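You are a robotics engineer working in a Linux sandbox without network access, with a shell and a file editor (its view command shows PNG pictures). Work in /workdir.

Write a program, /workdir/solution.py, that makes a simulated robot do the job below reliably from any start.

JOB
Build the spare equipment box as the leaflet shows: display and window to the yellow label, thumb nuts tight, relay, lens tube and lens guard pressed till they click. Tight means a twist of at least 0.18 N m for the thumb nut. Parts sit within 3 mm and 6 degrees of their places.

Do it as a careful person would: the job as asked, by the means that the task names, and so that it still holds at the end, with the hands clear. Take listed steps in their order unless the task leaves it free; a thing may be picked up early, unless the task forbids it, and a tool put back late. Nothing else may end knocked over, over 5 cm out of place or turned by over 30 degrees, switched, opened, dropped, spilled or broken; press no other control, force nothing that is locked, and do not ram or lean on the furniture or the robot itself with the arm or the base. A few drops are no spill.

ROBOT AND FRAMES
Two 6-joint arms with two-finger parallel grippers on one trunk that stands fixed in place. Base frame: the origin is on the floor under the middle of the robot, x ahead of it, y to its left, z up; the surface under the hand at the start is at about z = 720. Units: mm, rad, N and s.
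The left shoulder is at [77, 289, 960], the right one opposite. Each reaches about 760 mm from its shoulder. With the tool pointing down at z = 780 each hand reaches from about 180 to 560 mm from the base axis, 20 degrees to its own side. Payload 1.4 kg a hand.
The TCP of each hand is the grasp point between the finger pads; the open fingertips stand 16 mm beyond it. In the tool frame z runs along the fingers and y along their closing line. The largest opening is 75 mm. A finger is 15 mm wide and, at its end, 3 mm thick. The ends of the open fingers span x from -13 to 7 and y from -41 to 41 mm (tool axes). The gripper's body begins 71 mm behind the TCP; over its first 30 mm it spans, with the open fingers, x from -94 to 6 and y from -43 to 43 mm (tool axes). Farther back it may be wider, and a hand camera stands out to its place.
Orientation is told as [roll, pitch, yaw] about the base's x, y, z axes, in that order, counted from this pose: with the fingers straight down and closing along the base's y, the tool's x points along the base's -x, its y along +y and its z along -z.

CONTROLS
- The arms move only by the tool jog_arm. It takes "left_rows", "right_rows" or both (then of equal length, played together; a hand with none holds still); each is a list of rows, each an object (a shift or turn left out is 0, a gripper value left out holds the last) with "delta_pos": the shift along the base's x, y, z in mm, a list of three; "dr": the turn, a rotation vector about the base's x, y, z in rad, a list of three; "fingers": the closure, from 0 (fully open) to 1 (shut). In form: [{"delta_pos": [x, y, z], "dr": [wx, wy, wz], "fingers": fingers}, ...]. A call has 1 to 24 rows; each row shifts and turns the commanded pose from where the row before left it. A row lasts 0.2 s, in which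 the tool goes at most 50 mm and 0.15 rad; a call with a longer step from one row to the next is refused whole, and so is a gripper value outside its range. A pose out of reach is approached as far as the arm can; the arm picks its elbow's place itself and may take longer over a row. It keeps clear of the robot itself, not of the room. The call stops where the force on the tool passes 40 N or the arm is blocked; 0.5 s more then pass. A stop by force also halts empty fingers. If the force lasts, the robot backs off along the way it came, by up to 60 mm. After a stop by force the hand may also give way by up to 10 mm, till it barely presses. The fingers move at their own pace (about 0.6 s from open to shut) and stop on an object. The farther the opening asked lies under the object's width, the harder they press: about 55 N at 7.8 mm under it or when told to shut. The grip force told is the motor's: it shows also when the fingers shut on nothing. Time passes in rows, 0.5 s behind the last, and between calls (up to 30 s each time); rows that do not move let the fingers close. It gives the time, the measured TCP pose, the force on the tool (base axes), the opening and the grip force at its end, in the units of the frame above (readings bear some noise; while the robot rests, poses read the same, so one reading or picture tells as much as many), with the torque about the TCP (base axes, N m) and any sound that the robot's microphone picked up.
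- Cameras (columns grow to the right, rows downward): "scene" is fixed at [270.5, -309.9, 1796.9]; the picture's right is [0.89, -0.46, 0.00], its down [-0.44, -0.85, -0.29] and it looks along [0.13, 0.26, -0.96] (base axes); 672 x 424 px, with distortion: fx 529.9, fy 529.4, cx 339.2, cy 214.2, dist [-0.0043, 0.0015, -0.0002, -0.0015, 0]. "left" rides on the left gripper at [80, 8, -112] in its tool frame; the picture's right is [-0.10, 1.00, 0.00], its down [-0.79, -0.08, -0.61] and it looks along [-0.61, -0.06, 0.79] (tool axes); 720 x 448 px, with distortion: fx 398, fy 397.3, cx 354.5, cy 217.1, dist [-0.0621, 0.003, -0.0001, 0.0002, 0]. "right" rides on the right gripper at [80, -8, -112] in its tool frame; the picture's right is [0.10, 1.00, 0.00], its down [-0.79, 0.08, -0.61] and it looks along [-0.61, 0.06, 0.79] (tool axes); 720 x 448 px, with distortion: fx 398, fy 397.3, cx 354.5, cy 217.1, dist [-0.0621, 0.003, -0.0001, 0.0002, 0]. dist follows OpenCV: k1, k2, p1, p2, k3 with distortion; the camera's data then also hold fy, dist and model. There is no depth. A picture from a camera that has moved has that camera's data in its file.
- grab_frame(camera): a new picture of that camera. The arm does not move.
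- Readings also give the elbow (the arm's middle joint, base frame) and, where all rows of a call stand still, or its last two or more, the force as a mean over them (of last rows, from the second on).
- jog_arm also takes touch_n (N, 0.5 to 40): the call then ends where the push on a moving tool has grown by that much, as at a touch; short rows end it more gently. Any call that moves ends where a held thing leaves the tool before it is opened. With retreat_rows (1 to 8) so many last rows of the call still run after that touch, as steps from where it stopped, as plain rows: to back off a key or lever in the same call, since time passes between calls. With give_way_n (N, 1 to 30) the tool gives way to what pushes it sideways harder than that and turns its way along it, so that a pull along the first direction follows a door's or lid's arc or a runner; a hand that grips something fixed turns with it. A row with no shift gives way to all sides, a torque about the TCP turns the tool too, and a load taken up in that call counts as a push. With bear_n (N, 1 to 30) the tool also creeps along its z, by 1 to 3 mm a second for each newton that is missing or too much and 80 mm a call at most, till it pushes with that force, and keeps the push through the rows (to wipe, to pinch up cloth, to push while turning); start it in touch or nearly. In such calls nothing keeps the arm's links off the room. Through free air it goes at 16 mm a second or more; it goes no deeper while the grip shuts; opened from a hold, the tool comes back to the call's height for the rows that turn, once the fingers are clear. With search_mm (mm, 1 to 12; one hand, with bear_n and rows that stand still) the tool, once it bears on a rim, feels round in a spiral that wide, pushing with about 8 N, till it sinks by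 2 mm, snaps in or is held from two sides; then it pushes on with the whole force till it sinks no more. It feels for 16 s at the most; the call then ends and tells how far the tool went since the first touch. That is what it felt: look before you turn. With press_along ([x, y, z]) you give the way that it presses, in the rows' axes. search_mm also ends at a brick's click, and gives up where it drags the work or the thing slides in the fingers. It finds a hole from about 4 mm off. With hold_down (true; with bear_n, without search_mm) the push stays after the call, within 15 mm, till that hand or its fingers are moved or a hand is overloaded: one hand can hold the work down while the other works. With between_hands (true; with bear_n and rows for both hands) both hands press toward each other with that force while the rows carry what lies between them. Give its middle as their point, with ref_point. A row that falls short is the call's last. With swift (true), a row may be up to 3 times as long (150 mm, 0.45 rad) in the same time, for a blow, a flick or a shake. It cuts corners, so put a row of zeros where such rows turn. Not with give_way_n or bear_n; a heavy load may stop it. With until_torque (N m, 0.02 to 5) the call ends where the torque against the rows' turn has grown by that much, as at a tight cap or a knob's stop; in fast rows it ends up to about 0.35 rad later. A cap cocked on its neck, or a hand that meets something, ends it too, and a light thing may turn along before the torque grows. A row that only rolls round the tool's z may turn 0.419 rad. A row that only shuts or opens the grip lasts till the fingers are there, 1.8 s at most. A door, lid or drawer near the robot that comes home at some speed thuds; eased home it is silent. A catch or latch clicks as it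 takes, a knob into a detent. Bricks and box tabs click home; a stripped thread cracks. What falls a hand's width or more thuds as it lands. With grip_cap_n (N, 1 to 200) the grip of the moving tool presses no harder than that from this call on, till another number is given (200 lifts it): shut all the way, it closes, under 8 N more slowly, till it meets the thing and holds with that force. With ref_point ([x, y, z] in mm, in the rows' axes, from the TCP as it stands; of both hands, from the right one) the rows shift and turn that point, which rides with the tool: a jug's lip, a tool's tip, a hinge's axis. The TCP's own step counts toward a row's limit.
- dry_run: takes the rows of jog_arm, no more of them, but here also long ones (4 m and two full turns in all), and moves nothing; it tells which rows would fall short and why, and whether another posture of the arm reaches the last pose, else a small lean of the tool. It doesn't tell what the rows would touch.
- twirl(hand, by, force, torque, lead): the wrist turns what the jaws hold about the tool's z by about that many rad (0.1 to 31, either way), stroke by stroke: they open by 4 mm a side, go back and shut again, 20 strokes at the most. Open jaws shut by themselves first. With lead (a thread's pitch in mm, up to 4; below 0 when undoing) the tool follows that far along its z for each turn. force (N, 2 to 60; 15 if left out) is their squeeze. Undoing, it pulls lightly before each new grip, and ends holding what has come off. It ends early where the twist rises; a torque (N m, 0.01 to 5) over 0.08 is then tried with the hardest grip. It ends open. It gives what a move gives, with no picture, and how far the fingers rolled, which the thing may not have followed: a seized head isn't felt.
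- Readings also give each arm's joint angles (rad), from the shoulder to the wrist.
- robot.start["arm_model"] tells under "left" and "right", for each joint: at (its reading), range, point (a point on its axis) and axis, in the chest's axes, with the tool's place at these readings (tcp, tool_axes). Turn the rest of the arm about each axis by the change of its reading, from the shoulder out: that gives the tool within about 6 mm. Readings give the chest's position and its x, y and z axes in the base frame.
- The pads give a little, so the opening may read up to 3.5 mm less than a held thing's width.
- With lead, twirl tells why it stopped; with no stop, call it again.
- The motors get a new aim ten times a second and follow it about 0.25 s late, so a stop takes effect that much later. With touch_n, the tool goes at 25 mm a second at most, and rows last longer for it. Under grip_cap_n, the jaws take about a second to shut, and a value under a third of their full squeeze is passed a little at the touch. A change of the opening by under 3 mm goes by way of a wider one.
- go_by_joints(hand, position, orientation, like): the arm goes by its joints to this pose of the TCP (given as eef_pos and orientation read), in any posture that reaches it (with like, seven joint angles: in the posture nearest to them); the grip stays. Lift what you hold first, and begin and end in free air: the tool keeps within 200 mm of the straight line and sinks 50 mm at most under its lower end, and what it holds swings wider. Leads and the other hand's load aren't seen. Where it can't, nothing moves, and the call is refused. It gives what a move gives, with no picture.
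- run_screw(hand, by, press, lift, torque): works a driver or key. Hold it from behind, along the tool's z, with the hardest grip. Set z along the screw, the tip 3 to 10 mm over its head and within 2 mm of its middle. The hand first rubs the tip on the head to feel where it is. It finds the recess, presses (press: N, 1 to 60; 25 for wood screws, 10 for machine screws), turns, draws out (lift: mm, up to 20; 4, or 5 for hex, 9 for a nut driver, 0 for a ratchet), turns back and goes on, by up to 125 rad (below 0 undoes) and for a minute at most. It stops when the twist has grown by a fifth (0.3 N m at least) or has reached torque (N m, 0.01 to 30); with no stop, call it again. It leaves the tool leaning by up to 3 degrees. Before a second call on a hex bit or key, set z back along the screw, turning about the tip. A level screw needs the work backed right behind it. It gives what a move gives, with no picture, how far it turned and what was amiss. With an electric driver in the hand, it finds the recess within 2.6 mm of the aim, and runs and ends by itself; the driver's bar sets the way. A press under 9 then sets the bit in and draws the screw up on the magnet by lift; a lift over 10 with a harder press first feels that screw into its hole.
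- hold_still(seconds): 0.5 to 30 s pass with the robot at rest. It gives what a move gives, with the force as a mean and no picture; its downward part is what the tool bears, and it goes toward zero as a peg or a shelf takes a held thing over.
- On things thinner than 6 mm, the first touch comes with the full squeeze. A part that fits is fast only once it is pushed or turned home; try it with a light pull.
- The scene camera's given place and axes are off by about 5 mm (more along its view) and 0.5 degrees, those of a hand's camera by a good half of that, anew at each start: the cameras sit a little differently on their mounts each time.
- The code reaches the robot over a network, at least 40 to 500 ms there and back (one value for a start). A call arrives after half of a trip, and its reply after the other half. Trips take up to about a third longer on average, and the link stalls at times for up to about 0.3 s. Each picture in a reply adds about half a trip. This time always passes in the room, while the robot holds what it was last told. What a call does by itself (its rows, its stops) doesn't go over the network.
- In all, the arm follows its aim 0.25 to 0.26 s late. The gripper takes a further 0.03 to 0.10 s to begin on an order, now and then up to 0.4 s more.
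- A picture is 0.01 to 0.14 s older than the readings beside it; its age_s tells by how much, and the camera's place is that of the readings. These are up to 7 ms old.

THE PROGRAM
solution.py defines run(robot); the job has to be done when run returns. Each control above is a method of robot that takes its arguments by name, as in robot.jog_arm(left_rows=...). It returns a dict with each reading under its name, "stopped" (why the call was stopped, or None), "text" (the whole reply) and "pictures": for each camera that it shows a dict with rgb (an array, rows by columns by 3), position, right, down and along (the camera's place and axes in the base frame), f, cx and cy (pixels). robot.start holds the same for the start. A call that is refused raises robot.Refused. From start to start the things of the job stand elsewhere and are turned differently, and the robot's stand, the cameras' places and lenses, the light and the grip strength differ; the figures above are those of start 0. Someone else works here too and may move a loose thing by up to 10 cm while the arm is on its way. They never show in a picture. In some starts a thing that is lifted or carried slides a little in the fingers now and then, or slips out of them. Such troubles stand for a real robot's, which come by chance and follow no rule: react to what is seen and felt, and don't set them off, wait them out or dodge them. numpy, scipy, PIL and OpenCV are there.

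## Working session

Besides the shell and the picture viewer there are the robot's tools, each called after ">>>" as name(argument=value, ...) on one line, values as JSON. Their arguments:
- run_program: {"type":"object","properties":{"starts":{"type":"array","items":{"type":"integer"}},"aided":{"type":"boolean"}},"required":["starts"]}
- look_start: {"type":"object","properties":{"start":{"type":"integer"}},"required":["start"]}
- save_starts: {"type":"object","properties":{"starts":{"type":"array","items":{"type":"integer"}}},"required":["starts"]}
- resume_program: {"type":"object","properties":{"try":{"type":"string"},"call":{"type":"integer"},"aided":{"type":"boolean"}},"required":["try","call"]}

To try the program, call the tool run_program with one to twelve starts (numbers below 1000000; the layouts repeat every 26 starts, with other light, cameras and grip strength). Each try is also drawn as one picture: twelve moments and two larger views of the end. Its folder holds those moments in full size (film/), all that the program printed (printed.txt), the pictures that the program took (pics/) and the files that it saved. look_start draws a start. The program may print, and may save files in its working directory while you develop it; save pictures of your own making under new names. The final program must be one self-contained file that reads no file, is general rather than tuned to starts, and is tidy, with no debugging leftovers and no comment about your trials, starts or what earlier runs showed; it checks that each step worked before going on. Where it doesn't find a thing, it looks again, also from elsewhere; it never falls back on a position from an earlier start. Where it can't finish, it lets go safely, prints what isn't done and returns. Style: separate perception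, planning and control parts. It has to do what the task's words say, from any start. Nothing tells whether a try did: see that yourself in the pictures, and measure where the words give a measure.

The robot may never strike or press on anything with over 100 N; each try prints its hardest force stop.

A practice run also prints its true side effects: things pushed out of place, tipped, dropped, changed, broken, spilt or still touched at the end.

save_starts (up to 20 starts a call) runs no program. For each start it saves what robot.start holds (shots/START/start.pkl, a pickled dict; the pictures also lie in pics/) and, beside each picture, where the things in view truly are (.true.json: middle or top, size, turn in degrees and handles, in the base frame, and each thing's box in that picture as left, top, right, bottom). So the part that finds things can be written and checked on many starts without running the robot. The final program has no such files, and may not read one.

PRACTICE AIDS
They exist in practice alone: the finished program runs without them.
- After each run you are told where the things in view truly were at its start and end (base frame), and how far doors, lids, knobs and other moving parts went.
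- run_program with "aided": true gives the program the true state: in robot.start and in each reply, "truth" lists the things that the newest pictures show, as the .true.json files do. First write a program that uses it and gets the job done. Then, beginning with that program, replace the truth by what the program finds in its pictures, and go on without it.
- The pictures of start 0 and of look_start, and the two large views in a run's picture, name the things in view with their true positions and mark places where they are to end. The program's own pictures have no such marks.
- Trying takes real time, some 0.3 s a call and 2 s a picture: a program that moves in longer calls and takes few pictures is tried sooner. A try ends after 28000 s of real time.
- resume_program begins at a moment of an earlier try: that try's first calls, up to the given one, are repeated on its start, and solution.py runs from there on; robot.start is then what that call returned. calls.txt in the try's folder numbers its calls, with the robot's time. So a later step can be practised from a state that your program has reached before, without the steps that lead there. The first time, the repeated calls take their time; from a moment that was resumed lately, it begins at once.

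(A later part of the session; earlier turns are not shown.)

>>> run_program(starts=[52,53,54,55,56,57,58,60,62,63], aided=true)

```text
start 52: the program ran to its end; ended at 1861 s after 1027 calls; force stops 1, the hardest at 40 N; side effects: none; picture: runs/030_start52/film.png
truly, at the start (base frame, mm): stud bracket middle [516.0, -27.0, 771.0], turned -75.0 degrees; damper middle [579.0, 290.0, 727.0], turned -71.0 degrees; spacer sleeve middle [633.0, -17.0, 743.0], turned -149.0 degrees; damper middle [448.0, 194.0, 727.0], turned 136.0 degrees; spacer sleeve middle [355.0, 119.0, 743.0], turned 65.0 degrees; damper middle [682.0, 62.0, 727.0], turned 154.0 degrees; spacer sleeve middle [408.0, -55.0, 743.0], turned 110.0 degrees; damper middle [622.0, 44.0, 727.0], turned -6.0 degrees; spacer sleeve middle [377.0, 79.0, 743.0], turned -165.0 degrees; carrier plate middle [648.0, 182.0, 727.0], turned -84.0 degrees; spare gauge middle [345.0, -188.0, 741.0], turned -112.0 degrees; backup cell middle [341.0, -322.0, 737.0], turned 29.0 degrees; drier cartridge middle [339.0, 18.0, 737.0], turned -12.0 degrees; hood middle [632.0, -400.0, 755.0], turned 7.0 degrees; thumb nut middle [648.0, -169.0, 727.0], turned 39.0 degrees; thumb nut middle [504.0, -313.0, 727.0], turned 85.0 degrees
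truly, at the end (base frame, mm): stud bracket middle [344.0, -20.0, 771.0], turned -27.0 degrees; spacer sleeve middle [378.0, -82.0, 783.0], turned -137.0 degrees; spacer sleeve middle [311.0, 43.0, 783.0], turned 52.0 degrees; spacer sleeve middle [275.0, -28.0, 783.0], turned 77.0 degrees; spacer sleeve middle [414.0, -12.0, 783.0], turned -140.0 degrees; carrier plate middle [345.0, -20.0, 762.0], turned -27.0 degrees; spare gauge middle [333.0, -43.0, 781.0], turned -28.0 degrees; backup cell middle [362.0, 4.0, 777.0], turned 79.0 degrees; drier cartridge middle [388.0, -10.0, 777.0], turned 90.0 degrees; hood middle [344.0, -20.0, 794.0], turned -27.0 degrees; thumb nut middle [378.0, -82.0, 816.0], turned 14.0 degrees; thumb nut middle [275.0, -29.0, 816.0], turned 90.0 degrees; thumb nut middle [414.0, -11.0, 816.0], turned 162.0 degrees; thumb nut middle [311.0, 42.0, 816.0], turned -47.0 degrees; relay middle [331.0, 20.0, 775.0], turned 152.0 degrees; lens guard middle [333.0, -43.0, 819.0], turned -149.0 degrees
calls 1027 pics 314 cpu 264 troubles []

start 53: the program ran to its end; ended at 152 s after 80 calls; force stops 0; side effects: none; picture: runs/030_start53/film.png
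truly, at the start (base frame, mm): stud bracket middle [500.0, 33.0, 771.0], turned -89.0 degrees; damper middle [416.0, 314.0, 727.0], turned -153.0 degrees; spacer sleeve middle [436.0, 276.0, 743.0], turned -44.0 degrees; damper middle [297.0, 52.0, 727.0], turned -64.0 degrees; spacer sleeve middle [664.0, -60.0, 743.0], turned 171.0 degrees; damper middle [534.0, 275.0, 727.0], turned 130.0 degrees; spacer sleeve middle [624.0, 83.0, 743.0], turned 56.0 degrees; damper middle [412.0, -26.0, 727.0], turned -131.0 degrees; spacer sleeve middle [695.0, 57.0, 743.0], turned 160.0 degrees; carrier plate middle [631.0, 214.0, 727.0], turned -84.0 degrees; spare gauge middle [504.0, -232.0, 741.0], turned -71.0 degrees; backup cell middle [461.0, -120.0, 737.0], turned 114.0 degrees; drier cartridge middle [441.0, 205.0, 737.0], turned 97.0 degrees; hood middle [613.0, -198.0, 755.0], turned -92.0 degrees; thumb nut middle [451.0, -353.0, 727.0], turned -116.0 degrees; thumb nut middle [590.0, -354.0, 727.0], turned 180.0 degrees
truly, at the end (base frame, mm): stud bracket middle [500.0, 33.0, 771.0], turned -89.0 degrees; damper middle [416.0, 314.0, 727.0], turned -153.0 degrees; spacer sleeve middle [436.0, 276.0, 743.0], turned -44.0 degrees; damper middle [230.0, -67.0, 727.0], turned -51.0 degrees; spacer sleeve middle [664.0, -60.0, 743.0], turned 171.0 degrees; damper middle [534.0, 275.0, 727.0], turned 130.0 degrees; spacer sleeve middle [624.0, 83.0, 743.0], turned 56.0 degrees; damper middle [412.0, -26.0, 727.0], turned -131.0 degrees; spacer sleeve middle [695.0, 57.0, 743.0], turned 160.0 degrees; carrier plate middle [631.0, 214.0, 727.0], turned -84.0 degrees; spare gauge middle [504.0, -232.0, 741.0], turned -71.0 degrees; backup cell middle [461.0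, -120.0, 737.0], turned 114.0 degrees; drier cartridge middle [441.0, 205.0, 737.0], turned 97.0 degrees; hood middle [613.0, -198.0, 755.0], turned -92.0 degrees; thumb nut middle [451.0, -353.0, 727.0], turned -116.0 degrees; thumb nut middle [590.0, -354.0, 727.0], turned 180.0 degrees
Stopped: there is no clear way for the arm. Not fitted: damper, damper, damper, damper, plate, gauge, relay, cell, drier, tube, sleeve, sleeve, sleeve, sleeve, hood, nut, nut, nut, nut, guard.
calls 80 pics 36 cpu 103 troubles ['80:there is no clear way for the arm']

start 54: the program ran to its end; ended at 276 s after 125 calls; force stops 0; side effects: none; picture: runs/030_start54/film.png
truly, at the start (base frame, mm): stud bracket middle [597.0, -18.0, 771.0], turned -145.0 degrees; damper middle [323.0, 281.0, 727.0], turned 72.0 degrees; spacer sleeve middle [446.0, 238.0, 743.0], turned -166.0 degrees; damper middle [332.0, 14.0, 727.0], turned 136.0 degrees; spacer sleeve middle [483.0, 117.0, 743.0], turned -41.0 degrees; damper middle [372.0, 286.0, 727.0], turned 72.0 degrees; spacer sleeve middle [452.0, 4.0, 743.0], turned -157.0 degrees; damper middle [326.0, -99.0, 727.0], turned 75.0 degrees; spacer sleeve middle [646.0, 137.0, 743.0], turned 175.0 degrees; carrier plate middle [596.0, 251.0, 727.0], turned -94.0 degrees; spare gauge middle [597.0, -362.0, 741.0], turned -98.0 degrees; backup cell middle [537.0, 113.0, 737.0], turned 34.0 degrees; drier cartridge middle [404.0, 46.0, 737.0], turned 73.0 degrees; hood middle [572.0, -214.0, 755.0], turned -174.0 degrees; thumb nut middle [410.0, -9.0, 727.0], turned 175.0 degrees; thumb nut middle [435.0, -159.0, 727.0], turned -21.0 degrees
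truly, at the end (base frame, mm): stud bracket middle [597.0, -18.0, 771.0], turned -145.0 degrees; damper middle [323.0, 281.0, 727.0], turned 72.0 degrees; damper middle [332.0, 14.0, 727.0], turned 136.0 degrees; spacer sleeve middle [483.0, 117.0, 743.0], turned -41.0 degrees; spacer sleeve middle [452.0, 4.0, 743.0], turned -157.0 degrees; damper middle [326.0, -99.0, 727.0], turned 75.0 degrees; spacer sleeve middle [646.0, 137.0, 743.0], turned 175.0 degrees; carrier plate middle [596.0, 251.0, 727.0], turned -94.0 degrees; spare gauge middle [597.0, -362.0, 741.0], turned -98.0 degrees; drier cartridge middle [404.0, 46.0, 737.0], turned 73.0 degrees; hood middle [572.0, -214.0, 755.0], turned -174.0 degrees; thumb nut middle [410.0, -9.0, 727.0], turned 175.0 degrees; thumb nut middle [435.0, -159.0, 727.0], turned -21.0 degrees; thumb nut middle [523.0, -412.0, 727.0], turned 17.0 degrees; brick sensor middle [428.0, 630.0, 741.0], turned -90.0 degrees; drive roller middle [461.0, 469.0, 740.0], turned -180.0 degrees
Stopped: there is no clear way for the arm. Not fitted: damper, damper, damper, damper, plate, gauge, relay, cell, drier, tube, sleeve, sleeve, sleeve, sleeve, hood, nut, nut, nut, nut, guard.
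calls 125 pics 60 cpu 219 troubles ['125:there is no clear way for the arm']

start 55: the program ran to its end; ended at 4 s after 1 calls; force stops 0; side effects: none; picture: runs/030_start55/film.png
truly, at the start (base frame, mm): stud bracket middle [616.0, -40.0, 771.0], turned 175.0 degrees; damper middle [421.0, 238.0, 727.0], turned -160.0 degrees; spacer sleeve middle [470.0, 228.0, 743.0], turned -67.0 degrees; damper middle [467.0, 345.0, 727.0], turned -25.0 degrees; spacer sleeve middle [644.0, 46.0, 743.0], turned 24.0 degrees; damper middle [474.0, 73.0, 727.0], turned 108.0 degrees; spacer sleeve middle [632.0, 128.0, 743.0], turned 47.0 degrees; damper middle [522.0, 102.0, 727.0], turned -115.0 degrees; spacer sleeve middle [358.0, 146.0, 743.0], turned 145.0 degrees; carrier plate middle [694.0, 234.0, 727.0], turned -96.0 degrees; spare gauge middle [551.0, -169.0, 741.0], turned -16.0 degrees; backup cell middle [337.0, 44.0, 737.0], turned -61.0 degrees; drier cartridge middle [581.0, 49.0, 737.0], turned 37.0 degrees; hood middle [668.0, -211.0, 755.0], turned -93.0 degrees; thumb nut middle [309.0, -236.0, 727.0], turned -17.0 degrees; thumb nut middle [462.0, -336.0, 727.0], turned -100.0 degrees
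truly, at the end (base frame, mm): stud bracket middle [616.0, -40.0, 771.0], turned 175.0 degrees; damper middle [421.0, 238.0, 727.0], turned -160.0 degrees; spacer sleeve middle [470.0, 228.0, 743.0], turned -67.0 degrees; damper middle [467.0, 345.0, 727.0], turned -25.0 degrees; spacer sleeve middle [644.0, 46.0, 743.0], turned 24.0 degrees; damper middle [474.0, 73.0, 727.0], turned 108.0 degrees; spacer sleeve middle [632.0, 128.0, 743.0], turned 47.0 degrees; damper middle [522.0, 102.0, 727.0], turned -115.0 degrees; spacer sleeve middle [358.0, 146.0, 743.0], turned 145.0 degrees; carrier plate middle [694.0, 234.0, 727.0], turned -96.0 degrees; spare gauge middle [551.0, -169.0, 741.0], turned -16.0 degrees; backup cell middle [337.0, 44.0, 737.0], turned -61.0 degrees; drier cartridge middle [581.0, 49.0, 737.0], turned 37.0 degrees; hood middle [668.0, -211.0, 755.0], turned -93.0 degrees; thumb nut middle [309.0, -236.0, 727.0], turned -17.0 degrees; thumb nut middle [462.0, -336.0, 727.0], turned -100.0 degrees
Stopped: there is no clear way for the arm. Not fitted: damper, damper, damper, damper, plate, gauge, relay, cell, drier, tube, sleeve, sleeve, sleeve, sleeve, hood, nut, nut, nut, nut, guard.
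The hands could not be taken clear: there is no clear way for the arm.
calls 1 pics 0 cpu 2 troubles ['1:there is no clear way for the arm']

start 56: the program ran to its end; ended at 834 s after 414 calls; force stops 0; side effects: none; picture: runs/030_start56/film.png
truly, at the start (base frame, mm): stud bracket middle [531.0, -149.0, 771.0], turned -92.0 degrees; damper middle [646.0, -10.0, 727.0], turned 17.0 degrees; spacer sleeve middle [650.0, -164.0, 743.0], turned -145.0 degrees; damper middle [440.0, 48.0, 727.0], turned 148.0 degrees; spacer sleeve middle [663.0, 34.0, 743.0], turned 29.0 degrees; damper middle [361.0, 76.0, 727.0], turned 128.0 degrees; spacer sleeve middle [337.0, 218.0, 743.0], turned -11.0 degrees; damper middle [421.0, 93.0, 727.0], turned 133.0 degrees; spacer sleeve middle [448.0, -184.0, 743.0], turned 86.0 degrees; carrier plate middle [636.0, 142.0, 727.0], turned 104.0 degrees; spare gauge middle [508.0, -350.0, 741.0], turned -33.0 degrees; backup cell middle [278.0, 165.0, 737.0], turned 38.0 degrees; drier cartridge middle [246.0, 2.0, 737.0], turned -34.0 degrees; hood middle [671.0, -481.0, 755.0], turned 133.0 degrees; thumb nut middle [403.0, -204.0, 727.0], turned -178.0 degrees; thumb nut middle [395.0, -349.0, 727.0], turned -69.0 degrees
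truly, at the end (base frame, mm): stud bracket middle [328.0, -55.0, 771.0], turned -86.0 degrees; spacer sleeve middle [650.0, -164.0, 743.0], turned -145.0 degrees; spacer sleeve middle [663.0, 34.0, 743.0], turned 29.0 degrees; spacer sleeve middle [337.0, 218.0, 743.0], turned -11.0 degrees; spacer sleeve middle [255.0, -79.0, 743.0], turned 27.0 degrees; carrier plate middle [329.0, -55.0, 762.0], turned -86.0 degrees; spare gauge middle [303.0, -56.0, 781.0], turned -86.0 degrees; backup cell middle [358.0, -56.0, 777.0], turned 50.0 degrees; drier cartridge middle [246.0, 2.0, 737.0], turned -34.0 degrees; hood middle [671.0, -481.0, 755.0], turned 133.0 degrees; thumb nut middle [338.0, -273.0, 727.0], turned -128.0 degrees; thumb nut middle [395.0, -349.0, 727.0], turned -69.0 degrees; thumb nut middle [321.0, -393.0, 727.0], turned -144.0 degrees; thumb nut middle [357.0, -548.0, 727.0], turned -40.0 degrees; lens tube middle [401.0, 282.0, 732.0], turned 129.0 degrees; relay middle [356.0, -22.0, 775.0], turned 94.0 degrees
Stopped: the drier is out of reach. Not fitted: drier, tube, sleeve, sleeve, sleeve, sleeve, hood, nut, nut, nut, nut, guard.
calls 414 pics 154 cpu 186 troubles ['412:the drier is out of reach']

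start 57: the program ran to its end; ended at 1345 s after 741 calls; force stops 0; side effects: none; picture: runs/030_start57/film.png
truly, at the start (base frame, mm): stud bracket middle [512.0, -97.0, 771.0], turned -93.0 degrees; damper middle [432.0, 177.0, 727.0], turned -92.0 degrees; spacer sleeve middle [664.0, -55.0, 743.0], turned 110.0 degrees; damper middle [309.0, -95.0, 727.0], turned 40.0 degrees; spacer sleeve middle [420.0, 26.0, 743.0], turned -177.0 degrees; damper middle [283.0, 93.0, 727.0], turned 80.0 degrees; spacer sleeve middle [365.0, -47.0, 743.0], turned -48.0 degrees; damper middle [330.0, -162.0, 727.0], turned -155.0 degrees; spacer sleeve middle [396.0, -90.0, 743.0], turned 132.0 degrees; carrier plate middle [629.0, 122.0, 727.0], turned -52.0 degrees; spare gauge middle [602.0, -457.0, 741.0], turned -147.0 degrees; backup cell middle [642.0, -101.0, 737.0], turned -114.0 degrees; drier cartridge middle [311.0, 41.0, 737.0], turned 149.0 degrees; hood middle [614.0, -302.0, 755.0], turned -102.0 degrees; thumb nut middle [458.0, -531.0, 727.0], turned -87.0 degrees; thumb nut middle [356.0, -245.0, 727.0], turned -137.0 degrees
truly, at the end (base frame, mm): stud bracket middle [357.0, -28.0, 771.0], turned -50.0 degrees; damper middle [364.0, -99.0, 747.0], turned 114.0 degrees; spacer sleeve middle [664.0, -55.0, 743.0], turned 110.0 degrees; spacer sleeve middle [291.0, 160.0, 743.0], turned 160.0 degrees; spacer sleeve middle [337.0, -308.0, 743.0], turned -89.0 degrees; damper middle [426.0, -45.0, 747.0], turned -131.0 degrees; spacer sleeve middle [362.0, -368.0, 743.0], turned 43.0 degrees; carrier plate middle [376.0, 446.0, 746.0], turned 28.0 degrees; spare gauge middle [602.0, -457.0, 741.0], turned -147.0 degrees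; backup cell middle [642.0, -101.0, 737.0], turned -114.0 degrees; hood middle [614.0, -302.0, 755.0], turned -102.0 degrees; thumb nut middle [458.0, -531.0, 727.0], turned -87.0 degrees; thumb nut middle [356.0, -245.0, 727.0], turned -137.0 degrees; thumb nut middle [459.0, -393.0, 727.0], turned 168.0 degrees; thumb nut middle [245.0, -247.0, 727.0], turned 120.0 degrees; relay middle [423.0, -331.0, 735.0], turned 31.0 degrees
Stopped: the plate is not to be found. Not fitted: plate, gauge, relay, cell, drier, tube, sleeve, sleeve, sleeve, sleeve, hood, nut, nut, nut, nut, guard.
calls 741 pics 323 cpu 345 troubles ['333:the plate slipped from the fingers', '400:the plate is not to be found', '468:the plate is not to be found', '536:the plate is not to be found', '604:the plate is not to be found', '672:the plate is not to be found', '740:the plate is not to be found']

start 58: the program ran to its end; ended at 2123 s after 1056 calls; force stops 0; side effects: none; picture: runs/030_start58/film.png
truly, at the start (base frame, mm): stud bracket middle [561.0, -114.0, 771.0], turned -21.0 degrees; damper middle [636.0, 228.0, 727.0], turned -133.0 degrees; spacer sleeve middle [372.0, 133.0, 743.0], turned -15.0 degrees; damper middle [628.0, -1.0, 727.0], turned -152.0 degrees; spacer sleeve middle [255.0, 224.0, 743.0], turned 92.0 degrees; damper middle [345.0, -159.0, 727.0], turned 74.0 degrees; spacer sleeve middle [360.0, 211.0, 743.0], turned 68.0 degrees; damper middle [352.0, -45.0, 727.0], turned 171.0 degrees; spacer sleeve middle [418.0, -87.0, 743.0], turned 69.0 degrees; carrier plate middle [601.0, 122.0, 727.0], turned -94.0 degrees; spare gauge middle [531.0, -522.0, 741.0], turned 141.0 degrees; backup cell middle [473.0, 121.0, 737.0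], turned 10.0 degrees; drier cartridge middle [525.0, 11.0, 737.0], turned -99.0 degrees; hood middle [610.0, -325.0, 755.0], turned -90.0 degrees; thumb nut middle [486.0, -410.0, 727.0], turned 11.0 degrees; thumb nut middle [355.0, -230.0, 727.0], turned 34.0 degrees
truly, at the end (base frame, mm): stud bracket middle [354.0, -12.0, 771.0], turned 10.0 degrees; damper middle [404.0, 37.0, 747.0], turned 18.0 degrees; damper middle [290.0, 16.0, 747.0], turned -175.0 degrees; spacer sleeve middle [304.0, -62.0, 783.0], turned 67.0 degrees; carrier plate middle [354.0, -12.0, 762.0], turned 10.0 degrees; spare gauge middle [359.0, -38.0, 781.0], turned 10.0 degrees; hood middle [353.0, -12.0, 794.0], turned 10.0 degrees; thumb nut middle [304.0, -62.0, 816.0], turned 6.0 degrees; thumb nut middle [290.0, 17.0, 816.0], turned 32.0 degrees; thumb nut middle [418.0, -42.0, 816.0], turned -121.0 degrees; thumb nut middle [404.0, 37.0, 816.0], turned -166.0 degrees; lens tube middle [359.0, -38.0, 808.0], turned 143.0 degrees; lens guard middle [359.0, -38.0, 819.0], turned -88.0 degrees; drive roller middle [461.0, 369.0, 740.0], turned 180.0 degrees; steel roller middle [528.0, 375.0, 740.0], turned 180.0 degrees; brown narrow brick middle [-158.0, -480.0, 748.0], turned 178.0 degrees
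calls 1056 pics 320 cpu 285 troubles []

start 60: the program ran to its end; ended at 1908 s after 844 calls; force stops 0; side effects: none; picture: runs/030_start60/film.png
truly, at the start (base frame, mm): stud bracket middle [530.0, -42.0, 771.0], turned -90.0 degrees; damper middle [619.0, 88.0, 727.0], turned 91.0 degrees; spacer sleeve middle [395.0, 16.0, 743.0], turned 44.0 degrees; damper middle [392.0, -69.0, 727.0], turned -102.0 degrees; spacer sleeve middle [400.0, 270.0, 743.0], turned -139.0 degrees; damper middle [626.0, -51.0, 727.0], turned 18.0 degrees; spacer sleeve middle [468.0, 144.0, 743.0], turned 178.0 degrees; damper middle [455.0, -182.0, 727.0], turned 33.0 degrees; spacer sleeve middle [449.0, 46.0, 743.0], turned -103.0 degrees; carrier plate middle [603.0, 202.0, 727.0], turned -22.0 degrees; spare gauge middle [272.0, -303.0, 741.0], turned -82.0 degrees; backup cell middle [496.0, -167.0, 737.0], turned -57.0 degrees; drier cartridge middle [390.0, 228.0, 737.0], turned -18.0 degrees; hood middle [664.0, -298.0, 755.0], turned 7.0 degrees; thumb nut middle [674.0, -159.0, 727.0], turned 109.0 degrees; thumb nut middle [301.0, -380.0, 727.0], turned 97.0 degrees
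truly, at the end (base frame, mm): stud bracket middle [353.0, -32.0, 771.0], turned -37.0 degrees; damper middle [376.0, -99.0, 747.0], turned -44.0 degrees; spacer sleeve middle [377.0, 159.0, 743.0], turned 60.0 degrees; damper middle [332.0, 35.0, 748.0], turned -42.0 degrees; spacer sleeve middle [400.0, 270.0, 743.0], turned -139.0 degrees; damper middle [284.0, -29.0, 747.0], turned 44.0 degrees; spacer sleeve middle [468.0, 144.0, 743.0], turned 178.0 degrees; damper middle [424.0, -34.0, 747.0], turned 10.0 degrees; spacer sleeve middle [316.0, 160.0, 743.0], turned 156.0 degrees; carrier plate middle [394.0, 67.0, 745.0], turned -32.0 degrees; spare gauge middle [272.0, -303.0, 741.0], turned -82.0 degrees; drier cartridge middle [390.0, 228.0, 737.0], turned -18.0 degrees; hood middle [664.0, -298.0, 755.0], turned 7.0 degrees; thumb nut middle [301.0, -380.0, 727.0], turned 97.0 degrees; thumb nut middle [465.0, -474.0, 727.0], turned -30.0 degrees; thumb nut middle [458.0, -260.0, 727.0], turned 43.0 degrees
Stopped: the plate is not to be found. Not fitted: plate, gauge, relay, cell, drier, tube, sleeve, sleeve, sleeve, sleeve, hood, nut, nut, nut, nut, guard.
calls 844 pics 344 cpu 592 troubles ['362:the plate slipped from the fingers', '441:the plate is not to be found', '521:the plate is not to be found', '601:the plate is not to be found', '681:the plate is not to be found', '763:the plate is not to be found', '843:the plate is not to be found']

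start 62: the program ran to its end; ended at 163 s after 80 calls; force stops 0; side effects: none; picture: runs/030_start62/film.png
truly, at the start (base frame, mm): stud bracket middle [528.0, -1.0, 771.0], turned -88.0 degrees; damper middle [361.0, 55.0, 727.0], turned 146.0 degrees; spacer sleeve middle [425.0, 31.0, 743.0], turned -162.0 degrees; damper middle [631.0, -49.0, 727.0], turned 12.0 degrees; spacer sleeve middle [439.0, 203.0, 743.0], turned 78.0 degrees; damper middle [633.0, 32.0, 727.0], turned 11.0 degrees; spacer sleeve middle [711.0, 291.0, 743.0], turned -155.0 degrees; damper middle [379.0, 218.0, 727.0], turned 91.0 degrees; spacer sleeve middle [508.0, 367.0, 743.0], turned 54.0 degrees; carrier plate middle [614.0, 224.0, 727.0], turned -96.0 degrees; spare gauge middle [329.0, -80.0, 741.0], turned 79.0 degrees; backup cell middle [426.0, -17.0, 737.0], turned 128.0 degrees; drier cartridge middle [300.0, -305.0, 737.0], turned -119.0 degrees; hood middle [561.0, -230.0, 755.0], turned 10.0 degrees; thumb nut middle [685.0, 63.0, 727.0], turned -99.0 degrees; thumb nut middle [440.0, -119.0, 727.0], turned 20.0 degrees
truly, at the end (base frame, mm): stud bracket middle [528.0, -1.0, 771.0], turned -88.0 degrees; damper middle [361.0, 55.0, 727.0], turned 146.0 degrees; spacer sleeve middle [425.0, 31.0, 743.0], turned -162.0 degrees; damper middle [631.0, -49.0, 727.0], turned 12.0 degrees; spacer sleeve middle [439.0, 203.0, 743.0], turned 78.0 degrees; damper middle [633.0, 32.0, 727.0], turned 11.0 degrees; spacer sleeve middle [711.0, 291.0, 743.0], turned -155.0 degrees; damper middle [379.0, 218.0, 727.0], turned 91.0 degrees; spacer sleeve middle [508.0, 367.0, 743.0], turned 54.0 degrees; carrier plate middle [614.0, 224.0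, 727.0], turned -96.0 degrees; spare gauge middle [410.0, -488.0, 741.0], turned -29.0 degrees; backup cell middle [426.0, -17.0, 737.0], turned 128.0 degrees; drier cartridge middle [300.0, -305.0, 737.0], turned -119.0 degrees; hood middle [561.0, -230.0, 755.0], turned 10.0 degrees; thumb nut middle [685.0, 63.0, 727.0], turned -99.0 degrees; thumb nut middle [440.0, -119.0, 727.0], turned 20.0 degrees
Stopped: there is no clear way for the arm. Not fitted: damper, damper, damper, damper, plate, gauge, relay, cell, drier, tube, sleeve, sleeve, sleeve, sleeve, hood, nut, nut, nut, nut, guard.
calls 80 pics 36 cpu 105 troubles ['80:there is no clear way for the arm']

start 63: the program ran to its end; ended at 4 s after 1 calls; force stops 0; side effects: none; picture: runs/030_start63/film.png
truly, at the start (base frame, mm): stud bracket middle [501.0, 19.0, 771.0], turned -90.0 degrees; damper middle [348.0, 318.0, 727.0], turned 81.0 degrees; spacer sleeve middle [665.0, 52.0, 743.0], turned 47.0 degrees; damper middle [298.0, 244.0, 727.0], turned 86.0 degrees; spacer sleeve middle [733.0, 304.0, 743.0], turned 157.0 degrees; damper middle [318.0, 29.0, 727.0], turned -139.0 degrees; spacer sleeve middle [273.0, 100.0, 743.0], turned 168.0 degrees; damper middle [586.0, 20.0, 727.0], turned -107.0 degrees; spacer sleeve middle [597.0, 297.0, 743.0], turned 96.0 degrees; carrier plate middle [594.0, 216.0, 727.0], turned -4.0 degrees; spare gauge middle [662.0, -340.0, 741.0], turned 127.0 degrees; backup cell middle [457.0, 197.0, 737.0], turned -142.0 degrees; drier cartridge middle [367.0, -95.0, 737.0], turned -41.0 degrees; hood middle [614.0, -183.0, 755.0], turned -81.0 degrees; thumb nut middle [592.0, -52.0, 727.0], turned 18.0 degrees; thumb nut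 middle [407.0, 32.0, 727.0], turned 79.0 degrees
truly, at the end (base frame, mm): stud bracket middle [501.0, 19.0, 771.0], turned -90.0 degrees; damper middle [348.0, 318.0, 727.0], turned 81.0 degrees; spacer sleeve middle [665.0, 52.0, 743.0], turned 47.0 degrees; damper middle [298.0, 244.0, 727.0], turned 86.0 degrees; spacer sleeve middle [733.0, 304.0, 743.0], turned 157.0 degrees; damper middle [318.0, 29.0, 727.0], turned -139.0 degrees; spacer sleeve middle [273.0, 100.0, 743.0], turned 168.0 degrees; damper middle [586.0, 20.0, 727.0], turned -107.0 degrees; spacer sleeve middle [597.0, 297.0, 743.0], turned 96.0 degrees; carrier plate middle [594.0, 216.0, 727.0], turned -4.0 degrees; spare gauge middle [662.0, -340.0, 741.0], turned 127.0 degrees; backup cell middle [457.0, 197.0, 737.0], turned -142.0 degrees; drier cartridge middle [367.0, -95.0, 737.0], turned -41.0 degrees; hood middle [614.0, -183.0, 755.0], turned -81.0 degrees; thumb nut middle [592.0, -52.0, 727.0], turned 18.0 degrees; thumb nut middle [407.0, 32.0, 727.0], turned 79.0 degrees
Stopped: there is no clear way for the arm. Not fitted: damper, damper, damper, damper, plate, gauge, relay, cell, drier, tube, sleeve, sleeve, sleeve, sleeve, hood, nut, nut, nut, nut, guard.
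The hands could not be taken clear: there is no clear way for the arm.
calls 1 pics 0 cpu 2 troubles ['0:there is no clear way for the arm', '1:there is no clear way for the arm']
```

View /workdir/runs/030_start52/film.png

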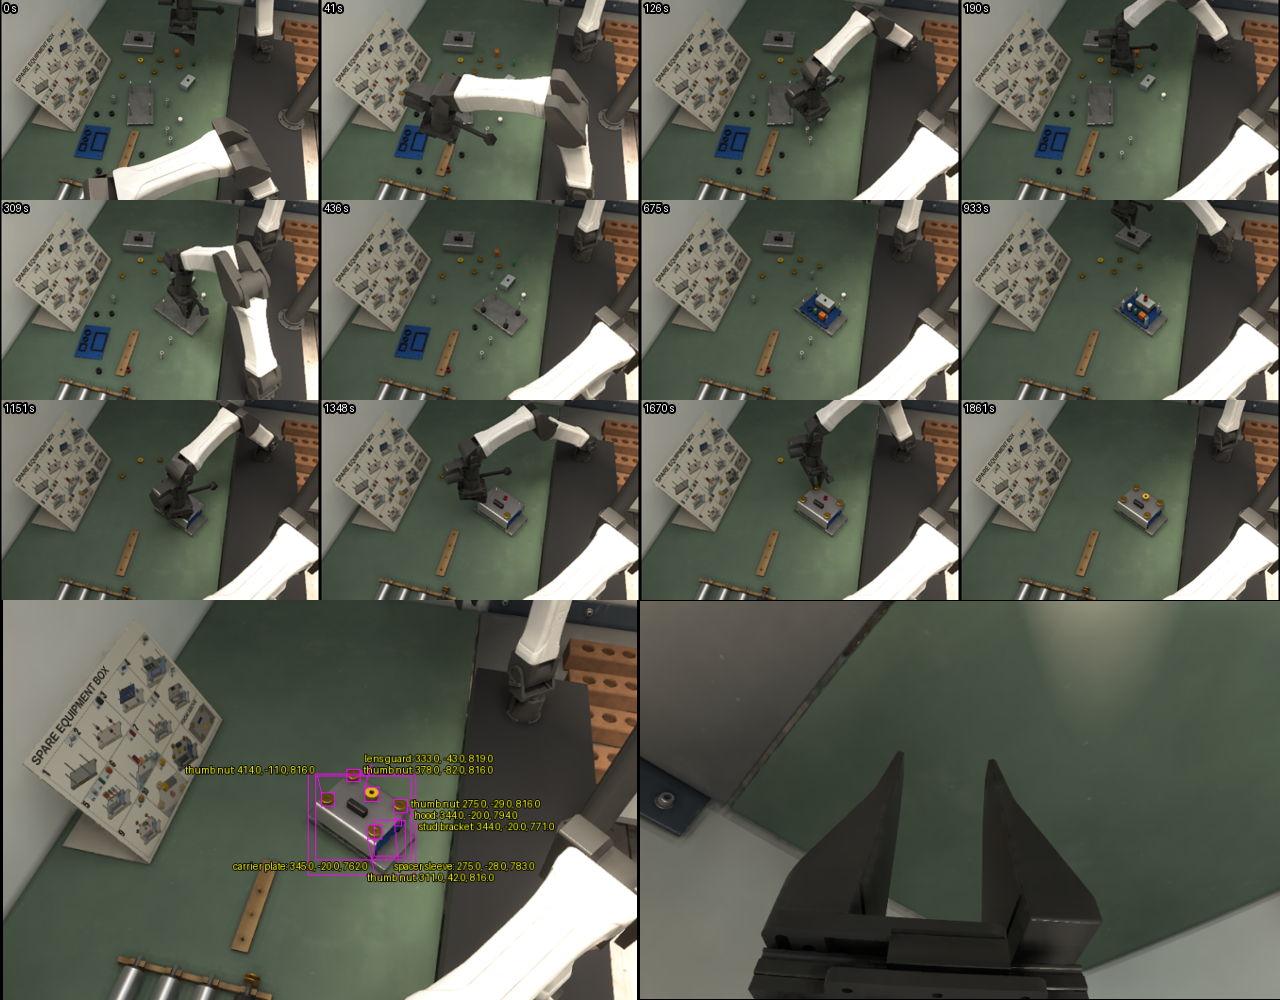

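```bash
cd /workdir; ls runs/030_start52; cat runs/030_start52/printed.txt | tail -5; for s in 53 55 63 62 54; do echo == $s; tail -12 runs/030_start$s/log.txt | cut -c1-250; done
```

```text
calls.txt
ck
film
film.png
log.txt
looks.pkl
ov
pics
printed.txt
solution.py
calls 1027 pics 314 cpu 264 troubles []
== 53
[80 152s] draw_bracket
[80 152s]  clear_away guard#20 [..]
[80 152s]   pick guard#20 G(left w26 t0 h-74 o46 c0.2 at[390. 116. 740.] )
[80 152s]    park right
[80 152s]    TROUBLE there is no clear way for the arm
[80 152s] draw_bracket
[80 152s]  clear_away guard#20 [..]
[80 152s]   pick guard#20 G(left w26 t0 h-74 o46 c0.2 at[390. 116. 740.] )
[80 152s]    park right
[80 152s]    TROUBLE there is no clear way for the arm
[80 152s] park left
[80 152s] park right
== 55
[1 4s] survey
[1 4s]  park right
[1 4s]  TROUBLE there is no clear way for the arm
[1 4s] survey
[1 4s]  park right
[1 4s]  TROUBLE there is no clear way for the arm
[1 4s] park left
[1 4s]  TROUBLE there is no clear way for the arm
[1 4s] park left
[1 4s]  TROUBLE there is no clear way for the arm
[1 4s] park left
[1 4s]  TROUBLE there is no clear way for the arm
== 63
[0 0s]  park right
[0 0s]   TROUBLE there is no clear way for the arm
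[0 0s] park left
[1 4s]    ~ jog_a l 16 [-148.   341.3   34.6]  at [215.1, 497.4, 981.5] F [2.0, 1.3, 1.2] M [-0.04, -0.01, 0.0] op 75.1  
[1 4s] park right
[1 4s]  TROUBLE there is no clear way for the arm
[1 4s] park left
[1 4s] park right
[1 4s]  TROUBLE there is no clear way for the arm
[1 4s] park left
[1 4s] park right
[1 4s]  TROUBLE there is no clear way for the arm
== 62
[80 163s] draw_bracket
[80 163s]  clear_away damper#3 [..]
[80 163s]   pick damper#3 G(left w20 t0 h-39 o40 c0.0 at[359.  55. 740.] )
[80 163s]    park right
[80 163s]    TROUBLE there is no clear way for the arm
[80 163s] draw_bracket
[80 163s]  clear_away damper#3 [..]
[80 163s]   pick damper#3 G(left w20 t0 h-39 o40 c0.0 at[359.  55. 740.] )
[80 163s]    park right
[80 163s]    TROUBLE there is no clear way for the arm
[80 163s] park left
[80 163s] park right
== 54
[125 276s]  TROUBLE there is no clear way for the arm
[125 276s] survey
[125 276s]  park right
[125 276s]  TROUBLE there is no clear way for the arm
[125 276s] survey
[125 276s]  park right
[125 276s]  TROUBLE there is no clear way for the arm
[125 276s] survey
[125 276s]  park right
[125 276s]  TROUBLE there is no clear way for the arm
[125 276s] park left
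[125 276s] park right
```

```bash
cd /workdir; cat dev/lib.py dev/util.py | head -150; cat src/a_geometry.py | sed -n 100,187p; head -5 runs/030_start63/calls.txt | cut -c1-400
```

```text
import glob,pickle,sys,os
os.environ['OPENBLAS_NUM_THREADS']='1'
sys.path.insert(0,'/workdir/dev')
for _f in sorted(glob.glob('/workdir/src/*.py')): exec(compile(open(_f).read(),_f,'exec'))
from mont import mont
np.set_printoptions(precision=2,suppress=True,linewidth=170)
exec(open('/workdir/dev/util.py').read())
NAMES={'stud bracket':'bracket','damper':'damper','spacer sleeve':'sleeve','carrier plate':'plate','spare gauge':'gauge','backup cell':'cell','drier cartridge':'drier','hood':'hood','thumb nut':'nut','relay':'relay','lens tube':'tube','lens guard':'guard'}
def nominal_mount(side):
    s=1 if side=='left' else -1
    right=np.array([-0.10*s,1,0]); along=np.array([-0.61,-0.06*s,0.79]); down=np.array([-0.79,-0.08*s,-0.61])
    return Pose(MOUNTS[side].p,Rotation.from_matrix(np.array([right,down,along]).T).as_matrix())
def truth_of(L):
    T={}
    for l in L:
        for t in l['truth'] or []: T[(t['name'],tuple(t['centre']))]=t
    return [(NAMES[t['name']],upright(t['centre'][0],t['centre'][1],t['foot_top_z'][0],np.radians(t['yaw']))) for t in T.values()]
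def pic_of(l):
    P=Picture(l['pic'],l['cam'],l['opening'])
    if l['cam']!='scene': mask_gripper(P,nominal_mount(l['cam']))
    return P
def draw(P,placed,z=1,blockers=(),gain=1.3,col=(0,0,255),im=None):
    if im is None:
        im=cv2.resize(cv2.convertScaleAbs(P.rgb[...,::-1].copy(),alpha=gain),None,fx=z,fy=z,interpolation=cv2.INTER_CUBIC)
    if placed:
      e=expected_edges(P,placed,blockers,spacing=3 if z>1 else 4)
      for u in e.pixels: cv2.circle(im,(int(((u[0]+.5)*z-.5)*16),int(((u[1]+.5)*z-.5)*16)),10 if z<3 else 16,col,-1,cv2.LINE_AA,4)
    return im
def true_pose(P,truth,verbose=False):
    placed=[(SHAPES[n],p) for n,p in truth if n in SHAPES]
    f=fit_edges(P,placed,P.pose.p,freedom_of(8,3.0))
    P.pose=f.move.inv()@P.pose
    f=fit_edges(P,placed,P.on_level(P.centre-[0,100],720),freedom_of(5,1.5))
    P.pose=f.move.inv()@P.pose
    return f
def plane(P,T,o,a,b,ra,rb,s=4,gain=1.5,grid=10):
    A,B=np.meshgrid(np.arange(*ra,1/s),np.arange(*rb,1/s))
    X=T(np.array(o)+A[...,None]*np.array(a)+B[...,None]*np.array(b))
    im=cv2.convertScaleAbs(P.colours(P.project(X))[...,::-1].copy(),alpha=gain); ov=im.copy()
    for x in range(ra[0],ra[1],grid): cv2.line(ov,(int((x-ra[0])*s),0),(int((x-ra[0])*s),2000),(0,0,255) if x%50==0 else (0,255,255),1)
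    for x in range(rb[0],rb[1],grid): cv2.line(ov,(0,int((x-rb[0])*s)),(2000,int((x-rb[0])*s)),(0,0,255) if x%50==0 else (0,255,255),1)
    im=cv2.addWeighted(im,0.6,ov,0.4,0)
    for x in range(ra[0],ra[1],2*grid): cv2.putText(im,str(x),(int((x-ra[0])*s),12),0,0.4,(255,0,255),1)
    for x in range(rb[0],rb[1],grid): cv2.putText(im,str(x),(0,int((x-rb[0])*s)),0,0.4,(255,0,255),1)
    return im
ex,ey,ez=np.eye(3)
def survey_log(s):
    f=sorted(glob.glob(f'/workdir/runs/01[012]_start{s}/log.pkl'))[-1]; st,L=pickle.load(open(f,'rb')); T=[]
    for l in L:
        for t in l['truth']:
            if t['name'] in NAMES and not any(k[0]==NAMES[t['name']] and norm(k[1].p[:2]-t['centre'][:2])<3 for k in T):
                T.append((NAMES[t['name']],upright(t['centre'][0],t['centre'][1],t['foot_top_z'][0],np.radians(t['yaw']))))
    return st,L,T
def survey_pics(s):
    st,L,T=survey_log(s); Ps=[]; tw={}
    for side in SIDES:
        pairs=[(told_camera(l['pic']),tool_of(side,l['o'])@MOUNTS[side]) for l in L[1:] if l['cam']==side]
        tw[side]=np.median([[*(c.p-t.p),*vector_of(c.R@t.R.T)] for t,c in pairs],0)
    for l in L[1:]:
        side=l['cam']; t=told_camera(l['pic'])
        P=Picture(side,l['pic'],t.moved(tw[side],t.p)@MOUNTS[side].inv(),joints_of(side,l['o']),l['opening']); P.camera=side; mask_gripper(P,MOUNTS[side]); Ps.append(P)
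    return st,MOUNTS,Ps,T,L[0]['pic']
def true_pics(s):
    st,told,Ps,T,S=survey_pics(s); poses,mean=pickle.load(open(f'/workdir/dev/cache/true{s}.pkl','rb'))
    for P,(p,R) in zip(Ps,poses): P.pose=Pose(p,R)
    return st,told,Ps,T,S
def crop(P,X,r,out=64):
    u=P.project(X); h=r*P.focal[0]/P.pose.inv()(X)[2]
    g=np.stack(np.meshgrid(np.linspace(-h,h,out),np.linspace(-h,h,out)),-1)+u
    return P.colours(g).astype(np.uint8)[...,::-1].copy()
def set_tables(Ps):
    for side in SIDES:
        c=table_colour([P for P in Ps if P.camera==side])
        for P in Ps:
            if P.camera==side: P.table=c
def load_looks(run):
    out=[]; f=open(f'/workdir/runs/{run}/looks.pkl','rb')
    while True:
        u=pickle.Unpickler(f); u.persistent_load=lambda n: None if n=='robot' else SHAPES[n[6:]] if n.startswith('shape:') else globals()[n]
        try: out.append(u.load())
        except EOFError: return out
def look_pic(l):
    P=Picture.__new__(Picture); P.side,P.opening,P.joints=l['side'],l['opening'],l['joints']; P.rgb=cv2.imdecode(l['rgb'],1)
    P.focal,P.centre,P.dist=l['lens']; P.read,P.pose,P.tool,P.table=l['read'],l['pose'],l['tool'],l['table']
    P.free=np.ones(P.rgb.shape[:2],np.uint8); mask_gripper(P,l['mount']); return P
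def load_ck(path):
    import zlib,io
    u=pickle.Unpickler(io.BytesIO(zlib.decompress(open(path,'rb').read()))); u.persistent_load=lambda n: None if n=='robot' else SHAPES[n[6:]] if n.startswith('shape:') else globals()[n]
    return u.load()[0]
def mapped(s):
    st,_,Ps,T,S=survey_pics(s); B=Belief(); poses,B.mean,th=pickle.load(open(f'/workdir/dev/cache/map{s}.pkl','rb'))
    for P in Ps: B.aim(P)
    set_tables(Ps)
    for P,(p,R) in zip(Ps,poses): P.pose=Pose(p,R)
    for t,(k,w,z) in zip(B.things,th): t.where,t.z=w,z
    return B,Ps,T
def plan_picture(W,mark=None,z=0.6):
    H=W.clutter.plain.astype(np.float32); B=W.belief
    im=cv2.applyColorMap(np.sqrt(H*230).clip(0,255).astype(np.uint8),cv2.COLORMAP_JET); im[H==0]=(90,90,90); im[W.clutter.bare>0]=(40,40,40); im=cv2.resize(im,None,fx=z,fy=z,interpolation=0)
    for t in B.standing():
        for h in t.shape.hulls: cv2.polylines(im,[cv2.convexHull(np.round(FLOOR.cells(B.pose(t)(h))*z).astype(np.int32))],True,(0,0,255) if t.kind==mark and t.where=='table' else (255,255,255),1)
    for s in SIDES:
        for r in (480,700): cv2.circle(im,tuple((FLOOR.cells(ARM_BASE[s])*z).astype(int)),int(r*z),(0,120,0),1)
    return cv2.rotate(im,cv2.ROTATE_90_COUNTERCLOCKWISE)[:,::-1].copy()


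def tool_axes(heading, tilt=0.0):
    """Tool axes with the fingers leaning by tilt towards heading and closing level."""
    return rot_z(heading) @ rot_y(-tilt) @ TOOL_DOWN


# ======================================================================================
# Geometry: the arms
# ======================================================================================

SIDES = ("left", "right")
SIGN = {"left": -1.0, "right": 1.0}
ARM_BASE = {"left": np.array([60.0, 300.0, 960.0]), "right": np.array([60.0, -300.0, 960.0])}
SHOULDER, UPPER_ARM, WRIST = 20.0, 264.0, 74.0
FOREARM = np.array([-60.0, 0.0, 245.0])
STRAIGHT_ELBOW = np.arctan2(-FOREARM[0], FOREARM[2])
EASY_ELBOW = STRAIGHT_ELBOW + 0.38
WRIST_TO_TCP = np.array([44.0, 0.0, 166.3])


def arm_points(side, q):
    """The first axis, shoulder, elbow, pitch joint and wrist for six joint angles."""
    links = np.array([(0, 0, 0), (SHOULDER, 0, 0), UPPER_ARM * rot_y(q[1])[:, 2], rot_y(q[1] + q[2]) @ FOREARM,
                      WRIST * rot_y(q[1] + q[2] + q[3])[:, 2]])
    return ARM_BASE[side] + np.cumsum(links, 0) @ rot_z(q[0]).T


def forward(side, q):
    """The tool's pose for six joint angles (turn, shoulder, elbow, pitch, swing, roll)."""
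    R = rot_z(q[0]) @ rot_y(q[1] + q[2] + q[3]) @ rot_x(q[4]) @ rot_z(q[5])
    return Pose(arm_points(side, q)[-1] + R @ WRIST_TO_TCP, R)


def within_limits(q):
    return q[1] < 2.0 and STRAIGHT_ELBOW + 0.14 < q[2] < 2.55 and bool((np.abs(q[3:]) < (1.44, 1.4, 2.0)).all())


def inverse(side, tool):
    """The joint angles for a tool pose, or None if there are none. Their limits are not checked."""
    wrist = tool.p - tool.R @ WRIST_TO_TCP - ARM_BASE[side]
    turn = np.arctan2(wrist[1], wrist[0])
    M = rot_z(-turn) @ tool.R
    swing = -np.arcsin(np.clip(M[1, 2], -1, 1))
    pitch = np.arctan2(M[0, 2], M[2, 2]) % (2 * np.pi)
    roll = np.arctan2(M[1, 0], M[1, 1])
    out = np.hypot(wrist[0], wrist[1]) - SHOULDER - WRIST * np.sin(pitch)
    up = wrist[2] - WRIST * np.cos(pitch)
    span, forearm = np.hypot(out, up), norm(FOREARM)
    if not 50 < span < UPPER_ARM + forearm:
        return None
    bend = np.arccos((span ** 2 - UPPER_ARM ** 2 - forearm ** 2) / (2 * UPPER_ARM * forearm))
    shoulder = np.arctan2(out, up) - np.arctan2(forearm * np.sin(bend), UPPER_ARM + forearm * np.cos(bend))
    elbow = bend + STRAIGHT_ELBOW
    return np.array([turn, shoulder, elbow, pitch - shoulder - elbow, swing, roll])


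def joint_twists(side, q, centre):
    """The tool's twist about centre for each joint's turn: an array 6 x 6, one column a joint."""
    turn, pitch = rot_z(q[0]), rot_z(q[0]) @ rot_y(q[1] + q[2] + q[3])
    points = arm_points(side, q)
    axes = np.array([UP, turn[:, 1], turn[:, 1], turn[:, 1], pitch[:, 0], pitch @ rot_x(q[4])[:, 2]])
    return np.vstack([np.cross(axes, centre - points[[0, 1, 2, 3, 4, 4]]).T, axes.T])


def polar_of(side, point):
    """The direction and the level distance of a point from the arm's first axis."""
    x, y = point[:2] - ARM_BASE[side][:2]
    return float(np.arctan2(y, x)), float(np.hypot(x, y))


def polar_tool(side, bearing, radius, z, tilt=0.0, roll=0.0):
    """A tool pose told from the arm's first axis. Bearing and roll count towards the other arm."""
    bearing, roll = SIGN[side] * bearing, SIGN[side] * roll
    place = ARM_BASE[side][:2] + radius * np.array([np.cos(bearing), np.sin(bearing)])
    return Pose((*place, z), tool_axes(bearing + roll, tilt))


def joints_of(side, reply):
    j, s = reply[side + "_joint angles"], SIGN[side]
    return np.array([s * j[0], j[1], j[3], j[4], s * (j[5] - np.pi / 2), s * j[6]])


def tool_of(side, reply):
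    R = Rotation.from_euler("xyz", reply[side + "_orientation"]).as_matrix() @ TOOL_DOWN
    return Pose(reply[side + "_eef_pos"], R)


1 4.4 s jog_arm
```

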